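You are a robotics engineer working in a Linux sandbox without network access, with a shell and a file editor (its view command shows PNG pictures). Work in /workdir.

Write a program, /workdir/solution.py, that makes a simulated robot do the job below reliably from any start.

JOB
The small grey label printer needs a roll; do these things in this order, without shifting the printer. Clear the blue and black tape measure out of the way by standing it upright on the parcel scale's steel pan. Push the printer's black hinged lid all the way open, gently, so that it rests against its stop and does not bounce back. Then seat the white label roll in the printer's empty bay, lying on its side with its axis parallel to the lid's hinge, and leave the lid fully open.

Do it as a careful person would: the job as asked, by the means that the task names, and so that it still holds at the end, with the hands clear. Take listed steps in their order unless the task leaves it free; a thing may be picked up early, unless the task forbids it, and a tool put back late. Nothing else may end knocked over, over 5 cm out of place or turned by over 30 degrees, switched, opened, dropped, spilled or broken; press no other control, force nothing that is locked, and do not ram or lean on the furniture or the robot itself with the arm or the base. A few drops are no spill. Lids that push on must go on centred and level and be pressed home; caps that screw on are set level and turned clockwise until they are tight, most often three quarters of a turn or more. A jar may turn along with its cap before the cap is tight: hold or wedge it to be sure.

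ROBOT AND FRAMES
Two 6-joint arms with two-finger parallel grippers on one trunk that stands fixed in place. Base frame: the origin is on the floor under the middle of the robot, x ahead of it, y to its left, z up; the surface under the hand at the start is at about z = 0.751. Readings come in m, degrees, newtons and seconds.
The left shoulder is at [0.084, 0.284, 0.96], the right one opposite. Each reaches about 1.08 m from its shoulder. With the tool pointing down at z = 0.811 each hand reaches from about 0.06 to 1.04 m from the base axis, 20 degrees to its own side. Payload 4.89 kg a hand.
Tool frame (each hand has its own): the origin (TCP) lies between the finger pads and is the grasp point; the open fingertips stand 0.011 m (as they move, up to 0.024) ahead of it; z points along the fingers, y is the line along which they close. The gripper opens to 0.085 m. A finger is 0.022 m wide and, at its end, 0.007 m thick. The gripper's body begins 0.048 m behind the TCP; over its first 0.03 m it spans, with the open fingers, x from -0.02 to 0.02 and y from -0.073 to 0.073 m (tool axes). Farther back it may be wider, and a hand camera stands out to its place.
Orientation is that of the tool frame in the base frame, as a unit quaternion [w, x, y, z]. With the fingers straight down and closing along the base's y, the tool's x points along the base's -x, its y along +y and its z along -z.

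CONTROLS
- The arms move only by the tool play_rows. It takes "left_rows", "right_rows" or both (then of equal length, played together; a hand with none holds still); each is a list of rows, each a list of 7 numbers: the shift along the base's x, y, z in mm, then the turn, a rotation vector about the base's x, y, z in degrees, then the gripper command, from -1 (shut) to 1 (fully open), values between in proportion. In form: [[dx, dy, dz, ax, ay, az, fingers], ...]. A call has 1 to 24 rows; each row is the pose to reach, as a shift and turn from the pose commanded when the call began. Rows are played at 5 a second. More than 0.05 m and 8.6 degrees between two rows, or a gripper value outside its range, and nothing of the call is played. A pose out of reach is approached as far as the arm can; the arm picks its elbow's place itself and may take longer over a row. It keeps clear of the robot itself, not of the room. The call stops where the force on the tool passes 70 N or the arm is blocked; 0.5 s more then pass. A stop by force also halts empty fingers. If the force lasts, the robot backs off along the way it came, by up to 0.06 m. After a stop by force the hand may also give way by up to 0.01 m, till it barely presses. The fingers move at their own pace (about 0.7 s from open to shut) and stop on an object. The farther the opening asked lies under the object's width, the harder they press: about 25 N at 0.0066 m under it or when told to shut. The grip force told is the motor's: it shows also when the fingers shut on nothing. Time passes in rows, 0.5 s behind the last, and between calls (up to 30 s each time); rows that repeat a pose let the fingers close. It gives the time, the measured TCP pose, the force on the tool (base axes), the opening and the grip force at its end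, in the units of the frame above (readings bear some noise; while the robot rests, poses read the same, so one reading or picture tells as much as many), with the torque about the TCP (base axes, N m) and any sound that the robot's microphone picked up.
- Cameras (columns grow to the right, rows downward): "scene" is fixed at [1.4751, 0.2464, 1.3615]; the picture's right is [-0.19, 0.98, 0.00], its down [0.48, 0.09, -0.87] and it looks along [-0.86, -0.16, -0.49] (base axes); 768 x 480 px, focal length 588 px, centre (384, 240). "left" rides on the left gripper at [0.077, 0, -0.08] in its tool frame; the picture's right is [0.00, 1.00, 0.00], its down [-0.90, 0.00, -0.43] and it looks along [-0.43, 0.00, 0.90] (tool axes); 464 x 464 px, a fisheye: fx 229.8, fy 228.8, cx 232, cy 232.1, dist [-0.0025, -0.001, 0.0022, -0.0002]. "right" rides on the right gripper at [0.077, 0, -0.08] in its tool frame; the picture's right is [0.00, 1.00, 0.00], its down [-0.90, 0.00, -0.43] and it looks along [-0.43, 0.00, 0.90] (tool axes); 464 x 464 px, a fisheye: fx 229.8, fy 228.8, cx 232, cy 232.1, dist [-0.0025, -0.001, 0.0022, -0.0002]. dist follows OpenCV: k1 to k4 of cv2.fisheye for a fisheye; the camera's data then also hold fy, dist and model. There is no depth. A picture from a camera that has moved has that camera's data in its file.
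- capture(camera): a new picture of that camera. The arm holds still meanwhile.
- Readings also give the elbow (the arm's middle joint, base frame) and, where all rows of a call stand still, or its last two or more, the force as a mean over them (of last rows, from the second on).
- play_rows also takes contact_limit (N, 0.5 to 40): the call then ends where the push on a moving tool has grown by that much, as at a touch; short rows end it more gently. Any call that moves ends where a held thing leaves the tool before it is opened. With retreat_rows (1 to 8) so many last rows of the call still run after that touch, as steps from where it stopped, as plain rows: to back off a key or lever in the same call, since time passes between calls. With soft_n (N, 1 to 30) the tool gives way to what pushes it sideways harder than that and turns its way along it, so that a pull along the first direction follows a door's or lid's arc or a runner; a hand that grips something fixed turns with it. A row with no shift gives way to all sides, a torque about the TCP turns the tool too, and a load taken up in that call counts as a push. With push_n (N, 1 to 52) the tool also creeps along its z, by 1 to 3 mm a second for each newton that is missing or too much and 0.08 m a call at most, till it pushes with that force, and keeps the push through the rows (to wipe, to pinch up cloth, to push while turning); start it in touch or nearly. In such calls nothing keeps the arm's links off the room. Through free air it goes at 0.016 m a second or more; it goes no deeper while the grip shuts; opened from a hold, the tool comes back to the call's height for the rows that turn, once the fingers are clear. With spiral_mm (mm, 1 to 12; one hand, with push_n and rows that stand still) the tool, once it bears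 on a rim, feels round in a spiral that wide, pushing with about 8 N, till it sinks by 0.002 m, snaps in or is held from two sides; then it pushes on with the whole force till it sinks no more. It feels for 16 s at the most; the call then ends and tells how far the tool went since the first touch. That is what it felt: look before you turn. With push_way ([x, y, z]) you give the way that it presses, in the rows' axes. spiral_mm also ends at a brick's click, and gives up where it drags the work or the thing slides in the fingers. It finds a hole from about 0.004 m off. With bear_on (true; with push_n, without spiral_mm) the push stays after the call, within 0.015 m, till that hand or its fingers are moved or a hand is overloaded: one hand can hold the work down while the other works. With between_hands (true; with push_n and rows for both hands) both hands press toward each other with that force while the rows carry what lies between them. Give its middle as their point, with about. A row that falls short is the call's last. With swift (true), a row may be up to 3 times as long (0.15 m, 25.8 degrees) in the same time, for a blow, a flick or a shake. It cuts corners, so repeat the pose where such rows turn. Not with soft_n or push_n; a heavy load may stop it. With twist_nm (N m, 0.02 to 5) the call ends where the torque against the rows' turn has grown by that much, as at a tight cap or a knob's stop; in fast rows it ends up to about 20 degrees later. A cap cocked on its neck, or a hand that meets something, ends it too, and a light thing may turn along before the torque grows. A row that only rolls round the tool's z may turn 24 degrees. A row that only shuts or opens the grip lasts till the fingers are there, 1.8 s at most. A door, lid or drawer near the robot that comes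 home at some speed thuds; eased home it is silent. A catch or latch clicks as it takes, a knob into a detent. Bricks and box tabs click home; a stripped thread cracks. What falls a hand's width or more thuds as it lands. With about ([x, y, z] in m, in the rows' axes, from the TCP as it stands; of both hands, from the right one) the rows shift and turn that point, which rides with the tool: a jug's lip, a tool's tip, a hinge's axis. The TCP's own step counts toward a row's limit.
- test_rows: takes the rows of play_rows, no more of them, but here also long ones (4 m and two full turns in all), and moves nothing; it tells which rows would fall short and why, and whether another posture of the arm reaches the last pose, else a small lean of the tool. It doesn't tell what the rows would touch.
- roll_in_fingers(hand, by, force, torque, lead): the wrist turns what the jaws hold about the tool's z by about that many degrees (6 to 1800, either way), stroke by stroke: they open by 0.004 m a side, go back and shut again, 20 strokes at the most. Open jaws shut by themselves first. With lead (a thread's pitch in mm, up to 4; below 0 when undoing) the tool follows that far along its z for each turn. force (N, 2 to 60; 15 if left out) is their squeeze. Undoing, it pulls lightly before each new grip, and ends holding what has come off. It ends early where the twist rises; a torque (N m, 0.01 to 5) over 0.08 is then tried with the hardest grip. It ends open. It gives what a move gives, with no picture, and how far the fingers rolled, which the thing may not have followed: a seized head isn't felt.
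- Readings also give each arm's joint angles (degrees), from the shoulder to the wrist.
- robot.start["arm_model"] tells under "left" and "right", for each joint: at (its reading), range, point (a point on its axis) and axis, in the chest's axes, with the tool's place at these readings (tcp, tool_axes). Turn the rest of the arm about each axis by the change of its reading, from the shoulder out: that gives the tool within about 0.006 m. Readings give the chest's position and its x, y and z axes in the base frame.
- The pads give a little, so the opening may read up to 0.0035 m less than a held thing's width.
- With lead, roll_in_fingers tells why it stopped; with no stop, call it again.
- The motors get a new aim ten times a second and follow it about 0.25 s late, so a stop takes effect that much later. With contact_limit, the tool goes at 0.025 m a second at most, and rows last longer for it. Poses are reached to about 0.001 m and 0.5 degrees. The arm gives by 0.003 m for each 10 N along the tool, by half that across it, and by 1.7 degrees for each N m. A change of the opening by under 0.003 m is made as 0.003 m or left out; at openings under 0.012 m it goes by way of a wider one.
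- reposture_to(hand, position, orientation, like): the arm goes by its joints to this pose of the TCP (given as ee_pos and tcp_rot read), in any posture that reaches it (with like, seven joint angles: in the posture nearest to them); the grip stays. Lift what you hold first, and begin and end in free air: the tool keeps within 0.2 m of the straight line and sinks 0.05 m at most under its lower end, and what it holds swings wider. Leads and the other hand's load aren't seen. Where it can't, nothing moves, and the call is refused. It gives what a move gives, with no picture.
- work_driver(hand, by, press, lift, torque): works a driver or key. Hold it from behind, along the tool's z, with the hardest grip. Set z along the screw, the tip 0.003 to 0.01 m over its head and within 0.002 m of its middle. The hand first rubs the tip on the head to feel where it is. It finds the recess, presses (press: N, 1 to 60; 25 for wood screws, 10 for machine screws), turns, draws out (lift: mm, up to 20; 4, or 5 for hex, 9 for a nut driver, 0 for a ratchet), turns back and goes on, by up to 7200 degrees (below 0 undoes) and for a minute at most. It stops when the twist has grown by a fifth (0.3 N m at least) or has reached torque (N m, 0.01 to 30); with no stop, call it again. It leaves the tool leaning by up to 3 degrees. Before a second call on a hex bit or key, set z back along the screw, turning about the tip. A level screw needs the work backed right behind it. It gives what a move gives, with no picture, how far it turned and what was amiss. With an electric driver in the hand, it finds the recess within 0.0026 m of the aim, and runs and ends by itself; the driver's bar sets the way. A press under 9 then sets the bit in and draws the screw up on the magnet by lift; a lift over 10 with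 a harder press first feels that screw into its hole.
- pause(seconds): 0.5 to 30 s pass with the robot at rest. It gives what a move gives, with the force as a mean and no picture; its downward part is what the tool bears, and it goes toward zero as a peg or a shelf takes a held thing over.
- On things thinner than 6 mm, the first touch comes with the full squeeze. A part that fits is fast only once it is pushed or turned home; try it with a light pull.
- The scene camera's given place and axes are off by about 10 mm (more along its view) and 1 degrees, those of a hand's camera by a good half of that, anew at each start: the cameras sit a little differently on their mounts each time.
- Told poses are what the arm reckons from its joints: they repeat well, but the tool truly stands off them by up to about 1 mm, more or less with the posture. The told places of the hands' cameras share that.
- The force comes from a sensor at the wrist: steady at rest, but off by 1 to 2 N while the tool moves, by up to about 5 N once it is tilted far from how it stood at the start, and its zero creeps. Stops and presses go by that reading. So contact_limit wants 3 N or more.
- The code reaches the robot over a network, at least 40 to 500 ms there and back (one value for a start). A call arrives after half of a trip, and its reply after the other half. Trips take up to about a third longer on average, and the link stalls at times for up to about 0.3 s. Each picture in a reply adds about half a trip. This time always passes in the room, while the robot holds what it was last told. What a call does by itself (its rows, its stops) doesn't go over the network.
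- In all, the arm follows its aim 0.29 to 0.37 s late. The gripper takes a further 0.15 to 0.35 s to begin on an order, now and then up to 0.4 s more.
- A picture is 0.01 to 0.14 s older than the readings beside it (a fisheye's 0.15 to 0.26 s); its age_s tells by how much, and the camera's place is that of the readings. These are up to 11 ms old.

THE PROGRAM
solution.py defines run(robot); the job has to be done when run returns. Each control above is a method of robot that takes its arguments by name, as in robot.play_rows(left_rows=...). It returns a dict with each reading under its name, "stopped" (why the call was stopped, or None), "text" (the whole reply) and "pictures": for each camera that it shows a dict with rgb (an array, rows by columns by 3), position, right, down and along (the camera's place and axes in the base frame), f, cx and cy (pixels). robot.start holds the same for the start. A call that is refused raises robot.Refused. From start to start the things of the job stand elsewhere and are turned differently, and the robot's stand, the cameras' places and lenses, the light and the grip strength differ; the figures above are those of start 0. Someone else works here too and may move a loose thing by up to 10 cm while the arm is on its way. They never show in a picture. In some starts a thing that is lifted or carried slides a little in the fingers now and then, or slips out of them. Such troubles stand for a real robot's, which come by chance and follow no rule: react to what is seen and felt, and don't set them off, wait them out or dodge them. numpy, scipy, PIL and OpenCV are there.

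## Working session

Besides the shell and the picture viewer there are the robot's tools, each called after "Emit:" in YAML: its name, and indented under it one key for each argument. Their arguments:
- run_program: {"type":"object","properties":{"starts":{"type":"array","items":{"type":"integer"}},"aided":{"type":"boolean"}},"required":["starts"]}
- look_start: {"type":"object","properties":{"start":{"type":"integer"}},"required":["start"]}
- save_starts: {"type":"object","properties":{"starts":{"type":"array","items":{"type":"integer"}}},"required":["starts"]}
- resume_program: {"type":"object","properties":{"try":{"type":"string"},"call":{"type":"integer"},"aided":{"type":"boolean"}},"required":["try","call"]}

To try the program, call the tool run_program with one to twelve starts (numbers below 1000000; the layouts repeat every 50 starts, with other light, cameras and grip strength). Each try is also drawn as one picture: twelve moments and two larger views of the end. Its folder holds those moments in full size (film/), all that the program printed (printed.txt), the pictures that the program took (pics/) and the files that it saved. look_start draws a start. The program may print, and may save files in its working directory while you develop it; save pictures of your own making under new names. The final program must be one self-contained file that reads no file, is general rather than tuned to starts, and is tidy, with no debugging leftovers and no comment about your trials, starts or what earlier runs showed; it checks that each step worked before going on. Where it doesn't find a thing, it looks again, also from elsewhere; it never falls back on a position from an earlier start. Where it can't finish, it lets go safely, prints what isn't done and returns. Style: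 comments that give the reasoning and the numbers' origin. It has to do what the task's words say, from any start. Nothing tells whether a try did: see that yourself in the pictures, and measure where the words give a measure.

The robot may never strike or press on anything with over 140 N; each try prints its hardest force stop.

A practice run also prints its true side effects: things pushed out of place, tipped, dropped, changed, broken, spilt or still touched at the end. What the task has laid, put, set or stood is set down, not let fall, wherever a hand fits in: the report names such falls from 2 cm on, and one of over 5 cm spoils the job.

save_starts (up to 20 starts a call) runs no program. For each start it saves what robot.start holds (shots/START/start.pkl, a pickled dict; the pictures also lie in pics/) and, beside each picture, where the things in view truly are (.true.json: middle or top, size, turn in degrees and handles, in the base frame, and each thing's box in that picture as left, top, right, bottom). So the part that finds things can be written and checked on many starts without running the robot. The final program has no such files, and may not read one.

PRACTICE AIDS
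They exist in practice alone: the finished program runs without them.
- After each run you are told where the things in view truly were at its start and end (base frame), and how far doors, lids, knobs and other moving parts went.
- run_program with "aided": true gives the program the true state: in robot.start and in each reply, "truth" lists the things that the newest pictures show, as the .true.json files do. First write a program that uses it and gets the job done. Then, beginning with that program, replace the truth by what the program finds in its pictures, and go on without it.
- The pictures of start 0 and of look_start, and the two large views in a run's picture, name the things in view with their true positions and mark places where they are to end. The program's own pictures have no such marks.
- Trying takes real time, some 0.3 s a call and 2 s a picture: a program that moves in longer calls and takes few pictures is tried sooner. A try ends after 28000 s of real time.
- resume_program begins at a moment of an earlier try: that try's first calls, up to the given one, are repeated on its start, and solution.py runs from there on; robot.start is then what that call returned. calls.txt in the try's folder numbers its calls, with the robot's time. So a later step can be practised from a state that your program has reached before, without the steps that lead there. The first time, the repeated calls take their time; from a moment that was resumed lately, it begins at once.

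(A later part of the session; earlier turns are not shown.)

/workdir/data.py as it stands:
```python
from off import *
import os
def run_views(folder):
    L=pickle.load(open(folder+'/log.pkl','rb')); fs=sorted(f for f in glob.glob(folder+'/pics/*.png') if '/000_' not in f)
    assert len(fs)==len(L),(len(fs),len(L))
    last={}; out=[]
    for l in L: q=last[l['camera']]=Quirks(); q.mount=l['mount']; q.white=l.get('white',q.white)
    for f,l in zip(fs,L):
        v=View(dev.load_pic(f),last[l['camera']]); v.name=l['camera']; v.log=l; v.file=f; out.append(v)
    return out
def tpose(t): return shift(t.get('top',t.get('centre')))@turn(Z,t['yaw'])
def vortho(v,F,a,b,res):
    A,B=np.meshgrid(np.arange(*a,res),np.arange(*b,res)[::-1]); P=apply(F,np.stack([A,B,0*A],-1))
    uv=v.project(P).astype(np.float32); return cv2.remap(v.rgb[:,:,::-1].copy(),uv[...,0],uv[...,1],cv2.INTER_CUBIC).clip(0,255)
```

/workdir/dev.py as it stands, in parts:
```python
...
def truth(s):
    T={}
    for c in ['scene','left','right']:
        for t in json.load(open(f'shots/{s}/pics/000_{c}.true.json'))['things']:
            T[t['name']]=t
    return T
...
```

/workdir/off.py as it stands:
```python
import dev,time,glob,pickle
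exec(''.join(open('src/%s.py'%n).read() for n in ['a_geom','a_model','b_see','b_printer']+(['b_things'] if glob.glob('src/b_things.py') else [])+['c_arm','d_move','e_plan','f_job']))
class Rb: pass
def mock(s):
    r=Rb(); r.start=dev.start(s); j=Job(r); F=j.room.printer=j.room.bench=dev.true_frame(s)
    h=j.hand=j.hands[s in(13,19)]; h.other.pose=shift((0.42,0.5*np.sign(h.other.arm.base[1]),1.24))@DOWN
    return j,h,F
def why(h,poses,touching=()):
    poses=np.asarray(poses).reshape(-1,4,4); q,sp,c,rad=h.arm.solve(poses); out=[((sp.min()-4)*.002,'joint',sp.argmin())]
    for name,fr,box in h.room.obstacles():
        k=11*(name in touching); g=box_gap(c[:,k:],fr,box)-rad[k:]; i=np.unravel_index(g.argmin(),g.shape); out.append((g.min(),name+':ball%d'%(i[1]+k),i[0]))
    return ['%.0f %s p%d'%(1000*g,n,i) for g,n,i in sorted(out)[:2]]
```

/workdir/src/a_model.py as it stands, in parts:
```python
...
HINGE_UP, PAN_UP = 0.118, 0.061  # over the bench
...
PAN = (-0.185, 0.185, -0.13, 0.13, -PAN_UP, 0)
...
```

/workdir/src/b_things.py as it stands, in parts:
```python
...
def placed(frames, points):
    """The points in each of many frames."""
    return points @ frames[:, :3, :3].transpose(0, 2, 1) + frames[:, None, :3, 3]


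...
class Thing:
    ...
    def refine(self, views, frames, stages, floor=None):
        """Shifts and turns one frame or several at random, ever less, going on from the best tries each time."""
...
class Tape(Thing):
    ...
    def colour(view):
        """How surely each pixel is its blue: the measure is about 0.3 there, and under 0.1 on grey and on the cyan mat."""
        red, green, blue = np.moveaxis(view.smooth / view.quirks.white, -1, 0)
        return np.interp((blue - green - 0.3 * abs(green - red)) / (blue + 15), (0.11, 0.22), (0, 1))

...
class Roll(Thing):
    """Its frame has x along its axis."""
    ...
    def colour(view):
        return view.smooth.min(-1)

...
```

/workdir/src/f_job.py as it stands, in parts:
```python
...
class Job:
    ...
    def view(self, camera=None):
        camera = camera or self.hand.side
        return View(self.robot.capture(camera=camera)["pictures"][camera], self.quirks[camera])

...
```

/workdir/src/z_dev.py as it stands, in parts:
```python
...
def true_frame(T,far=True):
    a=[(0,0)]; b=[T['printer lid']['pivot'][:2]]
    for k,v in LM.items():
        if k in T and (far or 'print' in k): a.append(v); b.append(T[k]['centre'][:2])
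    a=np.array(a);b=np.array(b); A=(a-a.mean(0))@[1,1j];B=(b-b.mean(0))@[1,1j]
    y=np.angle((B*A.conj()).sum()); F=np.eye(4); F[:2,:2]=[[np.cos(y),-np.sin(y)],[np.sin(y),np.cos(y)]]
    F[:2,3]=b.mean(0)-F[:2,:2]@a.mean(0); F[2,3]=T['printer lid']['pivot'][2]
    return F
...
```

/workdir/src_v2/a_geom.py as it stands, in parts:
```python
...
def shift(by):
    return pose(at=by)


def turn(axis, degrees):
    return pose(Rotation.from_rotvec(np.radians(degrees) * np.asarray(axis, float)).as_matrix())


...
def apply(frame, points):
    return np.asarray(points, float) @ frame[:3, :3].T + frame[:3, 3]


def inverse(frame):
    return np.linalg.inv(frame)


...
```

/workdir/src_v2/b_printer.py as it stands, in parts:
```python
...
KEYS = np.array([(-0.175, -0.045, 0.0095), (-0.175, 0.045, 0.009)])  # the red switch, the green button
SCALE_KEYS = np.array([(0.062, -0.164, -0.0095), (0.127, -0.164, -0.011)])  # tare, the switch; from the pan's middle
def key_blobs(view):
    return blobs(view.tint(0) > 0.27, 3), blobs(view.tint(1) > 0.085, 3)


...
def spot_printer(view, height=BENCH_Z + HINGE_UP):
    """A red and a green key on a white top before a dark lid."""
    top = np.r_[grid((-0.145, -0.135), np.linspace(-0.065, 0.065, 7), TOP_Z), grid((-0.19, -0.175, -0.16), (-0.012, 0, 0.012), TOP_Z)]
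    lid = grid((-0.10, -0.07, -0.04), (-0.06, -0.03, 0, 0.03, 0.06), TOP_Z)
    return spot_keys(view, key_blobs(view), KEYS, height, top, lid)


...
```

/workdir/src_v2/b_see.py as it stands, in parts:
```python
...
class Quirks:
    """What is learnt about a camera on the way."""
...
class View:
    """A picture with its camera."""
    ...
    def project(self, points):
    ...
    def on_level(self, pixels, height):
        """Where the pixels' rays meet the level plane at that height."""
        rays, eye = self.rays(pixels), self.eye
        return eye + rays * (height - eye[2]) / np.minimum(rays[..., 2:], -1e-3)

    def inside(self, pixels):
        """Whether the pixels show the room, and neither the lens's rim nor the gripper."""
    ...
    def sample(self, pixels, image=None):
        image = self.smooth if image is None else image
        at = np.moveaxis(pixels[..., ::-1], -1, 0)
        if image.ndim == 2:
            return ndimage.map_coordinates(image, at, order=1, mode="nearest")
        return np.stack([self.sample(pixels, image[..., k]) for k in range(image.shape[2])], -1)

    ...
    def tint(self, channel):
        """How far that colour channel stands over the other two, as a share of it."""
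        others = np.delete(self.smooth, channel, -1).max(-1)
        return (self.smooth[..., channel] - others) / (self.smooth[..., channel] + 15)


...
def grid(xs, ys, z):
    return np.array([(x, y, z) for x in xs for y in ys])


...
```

View /workdir/m.png

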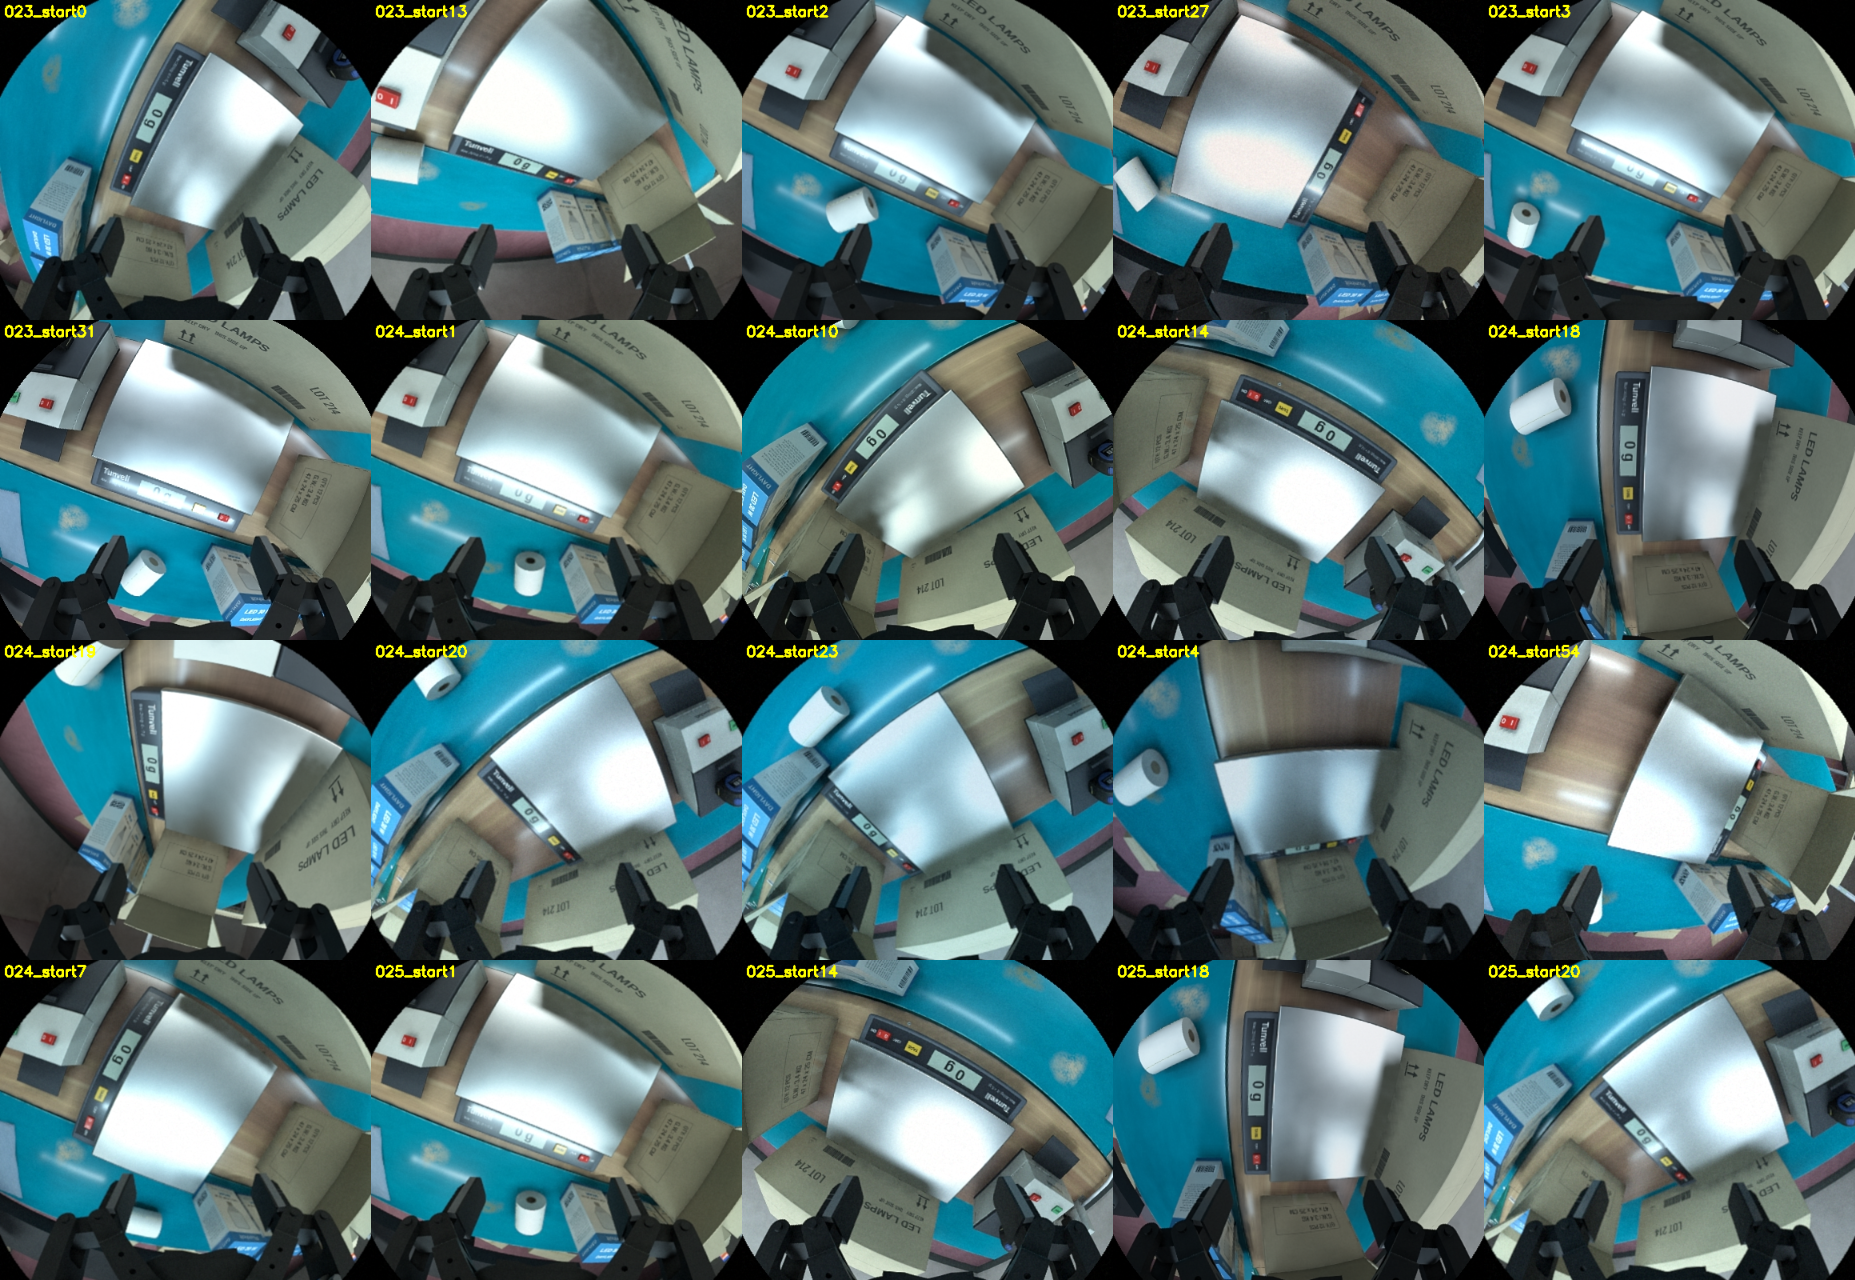

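```bash
cd /workdir && cat > t41.py <<'E'
from data import *
o=[]
for s in range(40):
    T=dev.truth(s)
    if 'scale platter' in T:
        D=inverse(dev.true_frame(s))@tpose(T['scale platter']); o.append([s,*D[:3,3],np.degrees(np.arctan2(D[1,0],D[0,0]))])
o=np.array(o); print(o[np.argsort(o[:,4])].round(3))
E
python3 t41.py; grep -c " pan " runs/*/notes.txt | grep -v ":0" | tr '\n' ' '
```

```text
[[  28.      -0.196   -0.32    -0.057 -178.657]
 [   9.      -0.175   -0.305   -0.057 -176.02 ]
 [  33.      -0.136   -0.328   -0.057  -98.567]
 [  34.      -0.137   -0.32    -0.057  -98.141]
 [   5.      -0.132   -0.406   -0.057  -93.258]
 [  12.      -0.107   -0.389   -0.057  -90.746]
 [   0.      -0.115   -0.33    -0.057  -90.26 ]
 [  22.      -0.115   -0.33    -0.057  -90.239]
 [  29.      -0.115   -0.33    -0.057  -90.181]
 [   1.      -0.115   -0.33    -0.057  -90.152]
 [  38.      -0.114   -0.331   -0.057  -90.144]
 [   3.      -0.115   -0.33    -0.057  -90.096]
 [  30.      -0.115   -0.33    -0.057  -90.068]
 [  14.      -0.117   -0.346   -0.057  -90.033]
 [  13.      -0.115   -0.33    -0.057  -90.015]
 [  26.      -0.115   -0.33    -0.057  -89.992]
 [   2.      -0.115   -0.33    -0.057  -89.986]
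 [  11.      -0.115   -0.33    -0.057  -89.96 ]
 [  31.      -0.115   -0.33    -0.057  -89.931]
 [  36.      -0.098   -0.405   -0.057  -89.901]
 [  35.      -0.115   -0.33    -0.057  -89.865]
 [  19.      -0.115   -0.33    -0.057  -89.825]
 [  32.      -0.115   -0.33    -0.057  -89.811]
 [   6.      -0.114   -0.33    -0.057  -89.78 ]
 [  18.      -0.115   -0.33    -0.057  -89.759]
 [   8.      -0.115   -0.33    -0.057  -89.756]
 [  16.      -0.114   -0.33    -0.057  -89.503]
 [  39.      -0.098   -0.356   -0.057  -88.824]
 [  10.      -0.135   -0.383   -0.057  -82.612]
 [  37.      -0.172   -0.255   -0.057   -6.982]
 [  23.      -0.158   -0.353   -0.057   -1.887]
 [   4.      -0.16    -0.395   -0.057   -1.737]
 [  20.      -0.147   -0.259   -0.057    0.018]
 [  27.      -0.203   -0.252   -0.057    3.281]
 [  15.      -0.197   -0.356   -0.057   83.262]
 [  17.      -0.19    -0.319   -0.057   88.125]
 [  24.      -0.168   -0.405   -0.057   92.632]
 [  25.      -0.179   -0.38    -0.057  100.16 ]
 [   7.      -0.194   -0.324   -0.057  176.622]
 [  21.      -0.272   -0.315   -0.059  177.926]]
runs/022_start2/notes.txt:1 runs/022_start3/notes.txt:2 runs/022_start35/notes.txt:1 runs/022_start4/notes.txt:1 runs/023_start0/notes.txt:1 runs/023_start13/notes.txt:1 runs/023_start2/notes.txt:2 runs/023_start27/notes.txt:1 runs/023_start3/notes.txt:2 runs/023_start31/notes.txt:2 runs/024_start1/notes.txt:2 runs/024_start10/notes.txt:1 runs/024_start14/notes.txt:1 runs/024_start18/notes.txt:1 runs/024_start19/notes.txt:1 runs/024_start20/notes.txt:2 runs/024_start23/notes.txt:80 runs/024_start4/notes.txt:1 runs/024_start54/notes.txt:1 runs/024_start7/notes.txt:1 runs/025_start1/notes.txt:2 runs/025_start14/notes.txt:1 runs/025_start18/notes.txt:1 runs/025_start20/notes.txt:2 
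```

```bash
cd /workdir && cat > t42.py <<'E'
from data import *
import sys
WIDE = (3000, 0.07, 180), (1000, 0.03, 12), (500, 0.015, 6), (300, 0.008, 3), (300, 0.004, 1.5), (150, 0.002, 0.7)
class Pan(Thing):
    box = PAN
    rim = np.r_[grid(PAN[0:2], np.linspace(-0.11, 0.11, 8), 0), grid(np.linspace(-0.165, 0.165, 12), PAN[2:4], 0)]
    outward = np.trunc(rim / (PAN[1], PAN[3], 1))
    def contrast(self, view, frames, margin):
        pixels = view.project(np.array([placed(frames, self.rim + side * margin * self.outward) for side in (-1, 1)]))
        inner, outer = view.sample(pixels, Roll.colour(view))
        return np.minimum((inner - outer) / (np.maximum(inner, outer) + 40), 0.3) * view.inside(pixels[1])
    def rate(self, view, frames, spread):
        return self.contrast(view, frames, np.clip(spread, 0.006, 0.035)).mean(1)
    def merit(self, view, frame): return float(self.rate(view, frame[None], 0)[0]) / 0.18
pan=Pan()
for run in sorted(glob.glob('runs/02[2345]*')):
    V=run_views(run); ns=[int(l.split()[0][1:]) for l in open(run+'/notes.txt') if len(l.split())>2 and l.split()[2]=='pan']
    T=dev.truth(int(run.split('start')[1])%50)['scale platter']
    for v in V:
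        if v.log['n'] in ns[:8]:
            B=v.log['bench']; t=time.time()
            g=B@shift((-0.16,-0.33,PAN_UP-HINGE_UP))
            f=pan.refine([v],g,WIDE,lambda p:g[2,3])
            D=inverse(tpose(T))@f
            key=grid(np.linspace(0.115,0.14,6),np.linspace(-0.174,-0.154,5),-0.011)
            r=[v.sample(v.project(apply(f@turn(Z,a),key)),v.tint(0)).max() for a in (0,180)]
            if D[0,0]<0: r=r[::-1]
            print(run[5:],v.log['n'],'%.2f'%pan.merit(v,f),(D[:3,3]*1000).round(),round((np.degrees(np.arctan2(D[1,0],D[0,0]))+90)%180-90,1),np.round(r,2),v.quirks.white.round(2),'%.1fs'%(time.time()-t))
E
python3 t42.py
```

```text
022_start2 17 1.06 [  3. -50.   0.] 0.6 [ 0.03 -0.11] [0.9  1.04 1.06] 0.1s
022_start3 14 1.51 [-0.  0.  0.] -0.3 [ 0.58 -0.06] [0.92 1.03 1.05] 0.1s
022_start3 17 1.13 [  1. -11.   0.] 0.3 [ 0.61 -0.07] [0.92 1.03 1.05] 0.1s
022_start35 15 0.87 [   1. -106.    2.] -0.8 [-1.46 -0.14] [0.91 1.03 1.06] 0.1s
022_start4 17 1.10 [-3. -0. -1.] 0.4 [ 0.31 -0.03] [0.84 1.03 1.12] 0.1s
023_start0 16 1.07 [-3. -5.  0.] -0.5 [ 0.58 -0.11] [0.89 1.04 1.07] 0.1s
023_start13 16 1.34 [ 1.  1. -1.] -0.8 [ 0.49 -0.09] [1. 1. 1.] 0.1s
023_start2 15 1.48 [0. 0. 0.] -0.3 [ 0.58 -0.09] [0.9  1.04 1.06] 0.1s
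023_start2 18 1.12 [ 1. -8.  0.] -0.9 [ 0.59 -0.09] [0.9  1.04 1.06] 0.1s
023_start27 16 1.56 [ 0. -1. -0.] -0.2 [ 0.47 -1.55] [0.94 1.02 1.04] 0.1s
023_start3 14 1.18 [  0. -47.   0.] 0.2 [ 0.04 -0.06] [0.92 1.03 1.05] 0.1s
023_start3 17 1.12 [ 0. -7.  0.] -1.3 [ 0.61 -0.07] [0.92 1.03 1.05] 0.1s
023_start31 17 1.51 [1. 2. 0.] -0.0 [ 0.56 -0.07] [0.91 1.03 1.07] 0.1s
023_start31 19 1.01 [  2. -10.   0.] 0.5 [ 0.6  -0.06] [0.91 1.03 1.07] 0.1s
024_start1 16 1.52 [3. 1. 0.] -0.5 [ 0.56 -0.07] [0.93 1.04 1.03] 0.1s
024_start1 19 1.08 [  4. -10.   0.] -0.3 [ 0.61 -0.07] [0.93 1.04 1.03] 0.1s
024_start10 16 1.31 [-3. -0. -1.] -1.3 [ 0.6  -0.08] [0.93 1.05 1.02] 0.1s
024_start14 16 1.10 [ 3. -9. -1.] -0.6 [ 0.61 -0.07] [0.9  1.04 1.06] 0.1s
024_start18 15 1.07 [-2. -3.  0.] 0.3 [ 0.55 -0.05] [0.92 1.02 1.06] 0.1s
024_start19 16 1.13 [  0. -56.  -1.] -0.2 [-0.26 -0.07] [0.93 1.03 1.04] 0.1s
024_start20 16 1.37 [-2. -1.  1.] 1.4 [0.51 0.04] [0.89 1.04 1.08] 0.1s
024_start20 18 1.04 [-42.  -2.   1.] -0.8 [0.02 0.04] [0.89 1.04 1.08] 0.1s
024_start23 16 1.38 [-53.   1.  -1.] 0.0 [-0.1  -0.07] [0.83 1.06 1.12] 0.1s
024_start23 18 0.82 [-95.  53.  -1.] 89.4 [ 0.01 -0.25] [0.83 1.06 1.12] 0.1s
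024_start23 21 1.39 [ 2. -1. -1.] 0.2 [ 0.11 -0.08] [0.83 1.06 1.12] 0.1s
024_start23 23 1.04 [-1. -4. -1.] 1.1 [ 0.52 -0.03] [0.83 1.06 1.12] 0.1s
024_start23 25 0.93 [-47.  -1.  -1.] 0.9 [-0.1  -0.04] [0.83 1.06 1.12] 0.1s
024_start23 27 0.80 [-64.  47.  -1.] -87.3 [-0.38 -0.4 ] [0.83 1.06 1.12] 0.1s
024_start23 29 0.58 [-87. 116.  -1.] -89.4 [-0.3 -0. ] [0.83 1.06 1.12] 0.1s
024_start23 31 1.37 [-57.   1.  -1.] 0.1 [-0.1  -0.06] [0.83 1.06 1.12] 0.1s
024_start4 34 1.11 [-7.  1.  0.] 0.5 [0.37 0.  ] [0.84 1.03 1.12] 0.1s
024_start54 15 1.24 [ 1.  3. -5.] -0.6 [ 0.35 -0.  ] [0.93 1.03 1.04] 0.1s
024_start7 15 1.40 [-4.  1. -2.] -0.2 [0.4  0.08] [0.9  1.05 1.05] 0.1s
025_start1 16 1.52 [2. 1. 1.] -0.6 [ 0.56 -0.07] [0.93 1.04 1.03] 0.1s
025_start1 19 1.09 [  3. -11.   1.] -0.2 [ 0.61 -0.07] [0.93 1.04 1.03] 0.1s
025_start14 16 1.12 [ 2. -8. -1.] -0.8 [ 0.6  -0.07] [0.9  1.04 1.07] 0.1s
025_start18 15 1.07 [ 0. -4.  0.] -1.6 [ 0.56 -0.05] [0.92 1.02 1.06] 0.1s
025_start20 16 1.36 [-4. -1.  1.] -0.1 [0.51 0.04] [0.89 1.04 1.07] 0.1s
025_start20 18 1.02 [-42.  -4.   1.] -0.3 [0.01 0.03] [0.89 1.04 1.07] 0.1s
```

```bash
cd /workdir && cat > t42.py <<'E'
from data import *
import sys
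def tint(self, channel):
    s=self.smooth/self.quirks.white
    return (s[..., channel] - np.delete(s, channel, -1).max(-1)) / (s[..., channel] + 15)
if sys.argv[1]=='1': View.tint=tint
K=SCALE_KEYS[1]
rim = np.r_[grid(PAN[0:2], np.linspace(-0.11, 0.11, 8), 0), grid(np.linspace(-0.165, 0.165, 12), PAN[2:4], 0)]
outward = np.trunc(rim / (PAN[1], PAN[3], 1))
def rate(view,frames,margin):
    pixels = view.project(np.array([placed(frames, rim + side * margin * outward) for side in (-1, 1)]))
    inner, outer = view.sample(pixels, Roll.colour(view))
    return (np.minimum((inner - outer) / (np.maximum(inner, outer) + 40), 0.3) * view.inside(pixels[1])).mean(1)/0.3
for run in sorted(glob.glob('runs/02[234]*')):
    V=run_views(run); ns=[int(l.split()[0][1:]) for l in open(run+'/notes.txt') if len(l.split())>2 and l.split()[2]=='pan']
    T=dev.truth(int(run.split('start')[1])%50)['scale platter']
    for v in V:
        if v.log['n'] in ns[:8]:
            B=v.log['bench']; t=time.time(); h=B[2,3]+PAN_UP-HINGE_UP; res=[]
            for c,a in key_blobs(v)[0]:
                fr=np.array([shift(v.on_level(c,h+K[2]))@turn(Z,y)@shift(-K) for y in range(0,360,2)])
                r=rate(v,fr,0.015); f=fr[r.argmax()]; D=inverse(tpose(T))@f
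                res.append((round(r.max(),2),int(a),int(np.linalg.norm(D[:2,3])*1000),int(np.degrees(np.arctan2(D[1,0],D[0,0])))))
            print(run[5:],v.log['n'],len(res),[tuple(map(float,x)) for x in sorted(res)[::-1][:3]])
E
python3 t42.py 0; python3 t42.py 1
```

```text
022_start2 17 2 [(0.5699999928474426, 173.0, 1.0, 0.0), (0.20000000298023224, 75.0, 175.0, -108.0)]
022_start3 14 3 [(0.699999988079071, 68.0, 7.0, 1.0), (0.14000000059604645, 186.0, 528.0, 93.0), (0.0, 7.0, 6079.0, 92.0)]
022_start3 17 2 [(0.699999988079071, 194.0, 7.0, 1.0), (0.23000000417232513, 3.0, 328.0, -70.0)]
022_start35 15 1 [(0.5099999904632568, 209.0, 0.0, 0.0)]
022_start4 17 1 [(0.6899999976158142, 4.0, 3.0, 1.0)]
023_start0 16 2 [(0.6100000143051147, 118.0, 1.0, 0.0), (0.2800000011920929, 171.0, 243.0, -170.0)]
023_start13 16 2 [(0.7599999904632568, 62.0, 4.0, 0.0), (0.3100000023841858, 539.0, 174.0, -80.0)]
023_start2 15 2 [(0.7400000095367432, 69.0, 7.0, 1.0), (0.15000000596046448, 179.0, 530.0, 92.0)]
023_start2 18 2 [(0.6899999976158142, 185.0, 6.0, 1.0), (0.27000001072883606, 29.0, 325.0, -72.0)]
023_start27 16 2 [(0.8899999856948853, 145.0, 5.0, 2.0), (0.23999999463558197, 206.0, 137.0, 102.0)]
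023_start3 14 3 [(0.6899999976158142, 65.0, 8.0, 1.0), (0.1599999964237213, 180.0, 528.0, 93.0), (0.0, 4.0, 5926.0, 92.0)]
023_start3 17 1 [(0.699999988079071, 190.0, 7.0, 1.0)]
023_start31 17 2 [(0.699999988079071, 75.0, 6.0, 1.0), (0.14000000059604645, 153.0, 182.0, -144.0)]
023_start31 19 2 [(0.5899999737739563, 115.0, 1.0, 0.0), (0.3700000047683716, 62.0, 257.0, 178.0)]
024_start1 16 3 [(0.7400000095367432, 70.0, 6.0, 1.0), (0.14000000059604645, 171.0, 171.0, -140.0), (0.0, 7.0, 6175.0, 88.0)]
024_start1 19 1 [(0.6499999761581421, 195.0, 6.0, 1.0)]
024_start10 16 2 [(0.7599999904632568, 114.0, 2.0, 0.0), (0.1899999976158142, 154.0, 260.0, -100.0)]
024_start14 16 2 [(0.5899999737739563, 193.0, 5.0, -2.0), (0.27000001072883606, 75.0, 182.0, -134.0)]
024_start18 15 1 [(0.6100000143051147, 105.0, 4.0, 0.0)]
024_start19 16 1 [(0.6299999952316284, 62.0, 4.0, 0.0)]
024_start20 16 2 [(0.7799999713897705, 81.0, 8.0, 1.0), (0.2199999988079071, 123.0, 143.0, 169.0)]
024_start20 18 2 [(0.550000011920929, 37.0, 5.0, 0.0), (0.0, 11.0, 250756.0, -6.0)]
024_start23 16 2 [(0.7200000286102295, 30.0, 10.0, 3.0), (0.23000000417232513, 108.0, 256.0, 97.0)]
024_start23 18 1 [(0.5299999713897705, 29.0, 47.0, 12.0)]
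024_start23 21 1 [(0.1899999976158142, 259.0, 148.0, 135.0)]
024_start23 23 2 [(0.5600000023841858, 102.0, 10.0, 3.0), (0.11999999731779099, 34.0, 271.0, -179.0)]
024_start23 25 0 []
024_start23 27 2 [(0.5099999904632568, 6.0, 7.0, 1.0), (0.25, 22.0, 439.0, -161.0)]
024_start23 29 1 [(0.44999998807907104, 31.0, 3.0, -1.0)]
024_start23 31 2 [(0.699999988079071, 47.0, 4.0, 1.0), (0.20999999344348907, 64.0, 279.0, 93.0)]
024_start4 34 1 [(0.6800000071525574, 13.0, 4.0, -1.0)]
024_start54 15 2 [(0.7699999809265137, 21.0, 7.0, 1.0), (0.11999999731779099, 302.0, 229.0, 117.0)]
024_start7 15 2 [(0.8999999761581421, 96.0, 5.0, 0.0), (0.15000000596046448, 178.0, 497.0, -175.0)]
022_start2 17 2 [(0.5699999928474426, 199.0, 0.0, 0.0), (0.20000000298023224, 96.0, 175.0, -108.0)]
022_start3 14 3 [(0.699999988079071, 79.0, 6.0, 1.0), (0.14000000059604645, 204.0, 528.0, 93.0), (0.0, 22.0, 6216.0, 92.0)]
022_start3 17 2 [(0.699999988079071, 204.0, 7.0, 1.0), (0.23999999463558197, 10.0, 330.0, -70.0)]
022_start35 15 1 [(0.5099999904632568, 230.0, 0.0, 0.0)]
022_start4 17 2 [(0.699999988079071, 31.0, 5.0, 1.0), (0.1899999976158142, 5.0, 161.0, 153.0)]
023_start0 16 2 [(0.6100000143051147, 144.0, 1.0, 0.0), (0.2800000011920929, 196.0, 243.0, -170.0)]
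023_start13 16 2 [(0.7599999904632568, 62.0, 4.0, 0.0), (0.3100000023841858, 542.0, 174.0, -80.0)]
023_start2 15 3 [(0.75, 87.0, 7.0, 1.0), (0.15000000596046448, 203.0, 530.0, 92.0), (0.0, 19.0, 5915.0, 92.0)]
023_start2 18 2 [(0.6899999976158142, 205.0, 6.0, 1.0), (0.27000001072883606, 35.0, 326.0, -72.0)]
023_start27 16 3 [(0.8899999856948853, 168.0, 5.0, 2.0), (0.23999999463558197, 217.0, 137.0, 102.0), (0.0, 88.0, 1232.0, -2.0)]
023_start3 14 3 [(0.6800000071525574, 83.0, 7.0, 1.0), (0.1599999964237213, 201.0, 528.0, 93.0), (0.0, 17.0, 6057.0, 92.0)]
023_start3 17 2 [(0.699999988079071, 204.0, 7.0, 1.0), (0.23000000417232513, 4.0, 331.0, -70.0)]
023_start31 17 2 [(0.6899999976158142, 91.0, 6.0, 1.0), (0.12999999523162842, 175.0, 182.0, -144.0)]
023_start31 19 2 [(0.5899999737739563, 130.0, 1.0, 0.0), (0.3700000047683716, 83.0, 257.0, 178.0)]
024_start1 16 3 [(0.7400000095367432, 77.0, 6.0, 1.0), (0.14000000059604645, 190.0, 171.0, -140.0), (0.0, 28.0, 6369.0, 88.0)]
024_start1 19 1 [(0.6499999761581421, 208.0, 6.0, 1.0)]
024_start10 16 2 [(0.7699999809265137, 120.0, 2.0, 0.0), (0.1899999976158142, 168.0, 260.0, -100.0)]
024_start14 16 2 [(0.5899999737739563, 212.0, 4.0, -2.0), (0.27000001072883606, 95.0, 183.0, -134.0)]
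024_start18 15 1 [(0.6000000238418579, 129.0, 2.0, 0.0)]
024_start19 16 1 [(0.6299999952316284, 67.0, 5.0, 0.0)]
024_start20 16 2 [(0.7799999713897705, 98.0, 8.0, 1.0), (0.20999999344348907, 154.0, 143.0, 169.0)]
024_start20 18 3 [(0.550000011920929, 52.0, 4.0, 0.0), (0.12999999523162842, 15.0, 232.0, 148.0), (0.0, 29.0, 250682.0, -6.0)]
024_start23 16 2 [(0.7200000286102295, 60.0, 3.0, 1.0), (0.23999999463558197, 149.0, 256.0, 97.0)]
024_start23 18 2 [(0.5400000214576721, 53.0, 46.0, 12.0), (0.1899999976158142, 13.0, 418.0, 74.0)]
024_start23 21 2 [(0.8199999928474426, 4.0, 10.0, -1.0), (0.20000000298023224, 323.0, 148.0, 135.0)]
024_start23 23 2 [(0.5600000023841858, 132.0, 10.0, 3.0), (0.11999999731779099, 59.0, 272.0, -179.0)]
024_start23 25 2 [(0.5899999737739563, 27.0, 5.0, -1.0), (0.2800000011920929, 81.0, 166.0, 109.0)]
024_start23 27 3 [(0.5099999904632568, 30.0, 5.0, 1.0), (0.25, 49.0, 441.0, -161.0), (0.0, 47.0, 241213.0, -3.0)]
024_start23 29 1 [(0.44999998807907104, 53.0, 3.0, -1.0)]
024_start23 31 2 [(0.699999988079071, 76.0, 4.0, 1.0), (0.20999999344348907, 102.0, 280.0, 93.0)]
024_start4 34 1 [(0.6800000071525574, 44.0, 2.0, -1.0)]
024_start54 15 2 [(0.7699999809265137, 36.0, 6.0, 1.0), (0.10999999940395355, 322.0, 229.0, 117.0)]
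024_start7 15 3 [(0.8700000047683716, 143.0, 2.0, 0.0), (0.15000000596046448, 199.0, 497.0, -175.0), (0.0, 12.0, 6408.0, -179.0)]
```

```bash
cd /workdir && head -22 runs/024_start4/notes.txt; cat > t43.py <<'E'
from data import *
V=run_views('runs/024_start4')[:10]; ims=[]
for v in V:
    v.quirks=Quirks(); F=v.log['F']
    im=v.rgb[:,:,::-1].astype(np.uint8).copy()[:400]
    for k,fo in enumerate(key_blobs(v)):
        for c,a in fo: cv2.circle(im,tuple(int(x) for x in c),4,[(255,255,255),(0,255,255)][k],1)
    print(v.log['n'],spot_printer(v)[1],[[int(a) for c,a in fo] for fo in key_blobs(v)],[v.sample(v.project(apply(F,KEYS[k]+grid(np.linspace(-.008,.008,5),np.linspace(-.008,.008,5),0))),v.tint(k)).max() for k in (0,1)])
    ims.append(cv2.resize(im,None,fx=0.8,fy=0.8))
cv2.imwrite('m.png',np.vstack([np.hstack(ims[i:i+5]) for i in range(0,len(ims),5)]))
E
python3 t43.py
```

```text
#0 0s first err at rib [ 1.5 -5.2 -5. ] 0.0 lid -0.0
#3 0s survey err at rib [ -6.4 -91.3  -1.7] -1.03 lid -0.0 21
#6 0s survey err at rib [ -4.4 -91.7   0.7] -0.48 lid -0.0 30
#9 0s survey err at rib [ -3.7 -93.8   4. ] -0.28 lid -0.0 35
#11 0s survey err at rib [ -3.  -96.7   2.9] -1.52 lid -0.0 47
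#13 0s survey err at rib [ -1.  -94.9   0.8] 0.06 lid -0.0 65
#15 0s survey err at rib [ -1.  -95.1   0.9] 0.04 lid -0.0 76
#17 0s survey err at rib [ -0.5 -94.7  -0.5] 0.06 lid -0.0 89
#19 0s survey err at rib [ -0.5 -94.4  -0.4] 0.02 lid -0.0 100
#19 0s TROUBLE the printer's outline does not fit its pictures lid -0.0 [0. 0. 0.] [0. 0. 0.] F [ 0.7 -0.6 -0.9] gap 0.0852
#21 0s survey err at rib [-0.6  3.5  5.7] -0.14 lid -0.0 60
#23 0s survey err at rib [-1.6 -1.8  3.2] -0.26 lid -0.0 117
#27 0s survey err at rib [-1.1 -0.3  1.1] -0.28 lid -0.0 177
#29 0s survey err at rib [-0.9  0.3 -0.1] -0.06 lid -0.0 221
#32 0s survey err at rib [-0.9  0.2  0.1] 0.01 lid -0.0 282
#34 0s pan scal at [-0.153 -0.387 -0.057] up [0. 0. 1.] merit [] err [6.3 8.4 0.1] -3.0 tilt None 0.7778
#36 0s glimpse tape at [-0.061 -0.001  0.039] up [0. 0. 1.] merit [1.63] err [ 1.3 -1.8  0.1] 2.0 tilt 1
#40 0s found tape at [-0.061 -0.001  0.039] up [0. 0. 1.] merit [1.58 2.13 1.42] err [ 0.5 -1.2  0.1] 2.8 tilt 1
#42 0s near tape at [-0.06  -0.     0.039] up [0. 0. 1.] merit [1.49] err [ 0.3 -1.   0.1] 2.0 tilt 1
#45 120s grip lid -0.0 [0. 0. 0.] [0. 0. 0.] F [ 0.1 -1.8  2.9] gap 0.0319 24.8142
#50 133s down lid -0.0 [0. 0. 0.] [0. 0. 0.] F [ 0.6 -1.  -0.3] gap 0.0319 0.0092
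#54 0s glimpse tape at [-0.191 -0.333 -0.023] up [0. 0. 1.] merit [2.15] err [ 0.6 -0.4  0.6] 1.1 tilt 1
3 0 [[], []] [np.float32(0.047980372), np.float32(0.02385482)]
6 1.0 [[156], [108, 3]] [np.float32(0.5064273), np.float32(0.19543268)]
9 1.0 [[13, 355], [79, 28, 46, 3, 4, 5, 11, 286]] [np.float32(0.63354266), np.float32(0.21451601)]
11 1.0 [[491], [435]] [np.float32(0.5839072), np.float32(0.21524394)]
13 1.0 [[320], [61, 3, 6, 146, 13, 62, 3, 26, 8, 3, 16, 32, 13, 11, 18, 59, 10, 236]] [np.float32(0.5974398), np.float32(0.19719854)]
15 1.0 [[156], [116, 6]] [np.float32(0.5326472), np.float32(0.18500327)]
17 1.0 [[352], [6, 6, 42, 290]] [np.float32(0.61965925), np.float32(0.21601017)]
19 1.0 [[15, 289], [26, 5, 6, 3, 44, 36, 4, 7, 17, 7, 284]] [np.float32(0.54291594), np.float32(0.19346555)]
21 1.0 [[15, 208], [28, 17, 62, 203, 233]] [np.float32(0.5052564), np.float32(0.18701485)]
23 1.0 [[359], [467]] [np.float32(0.62234735), np.float32(0.20414658)]
```

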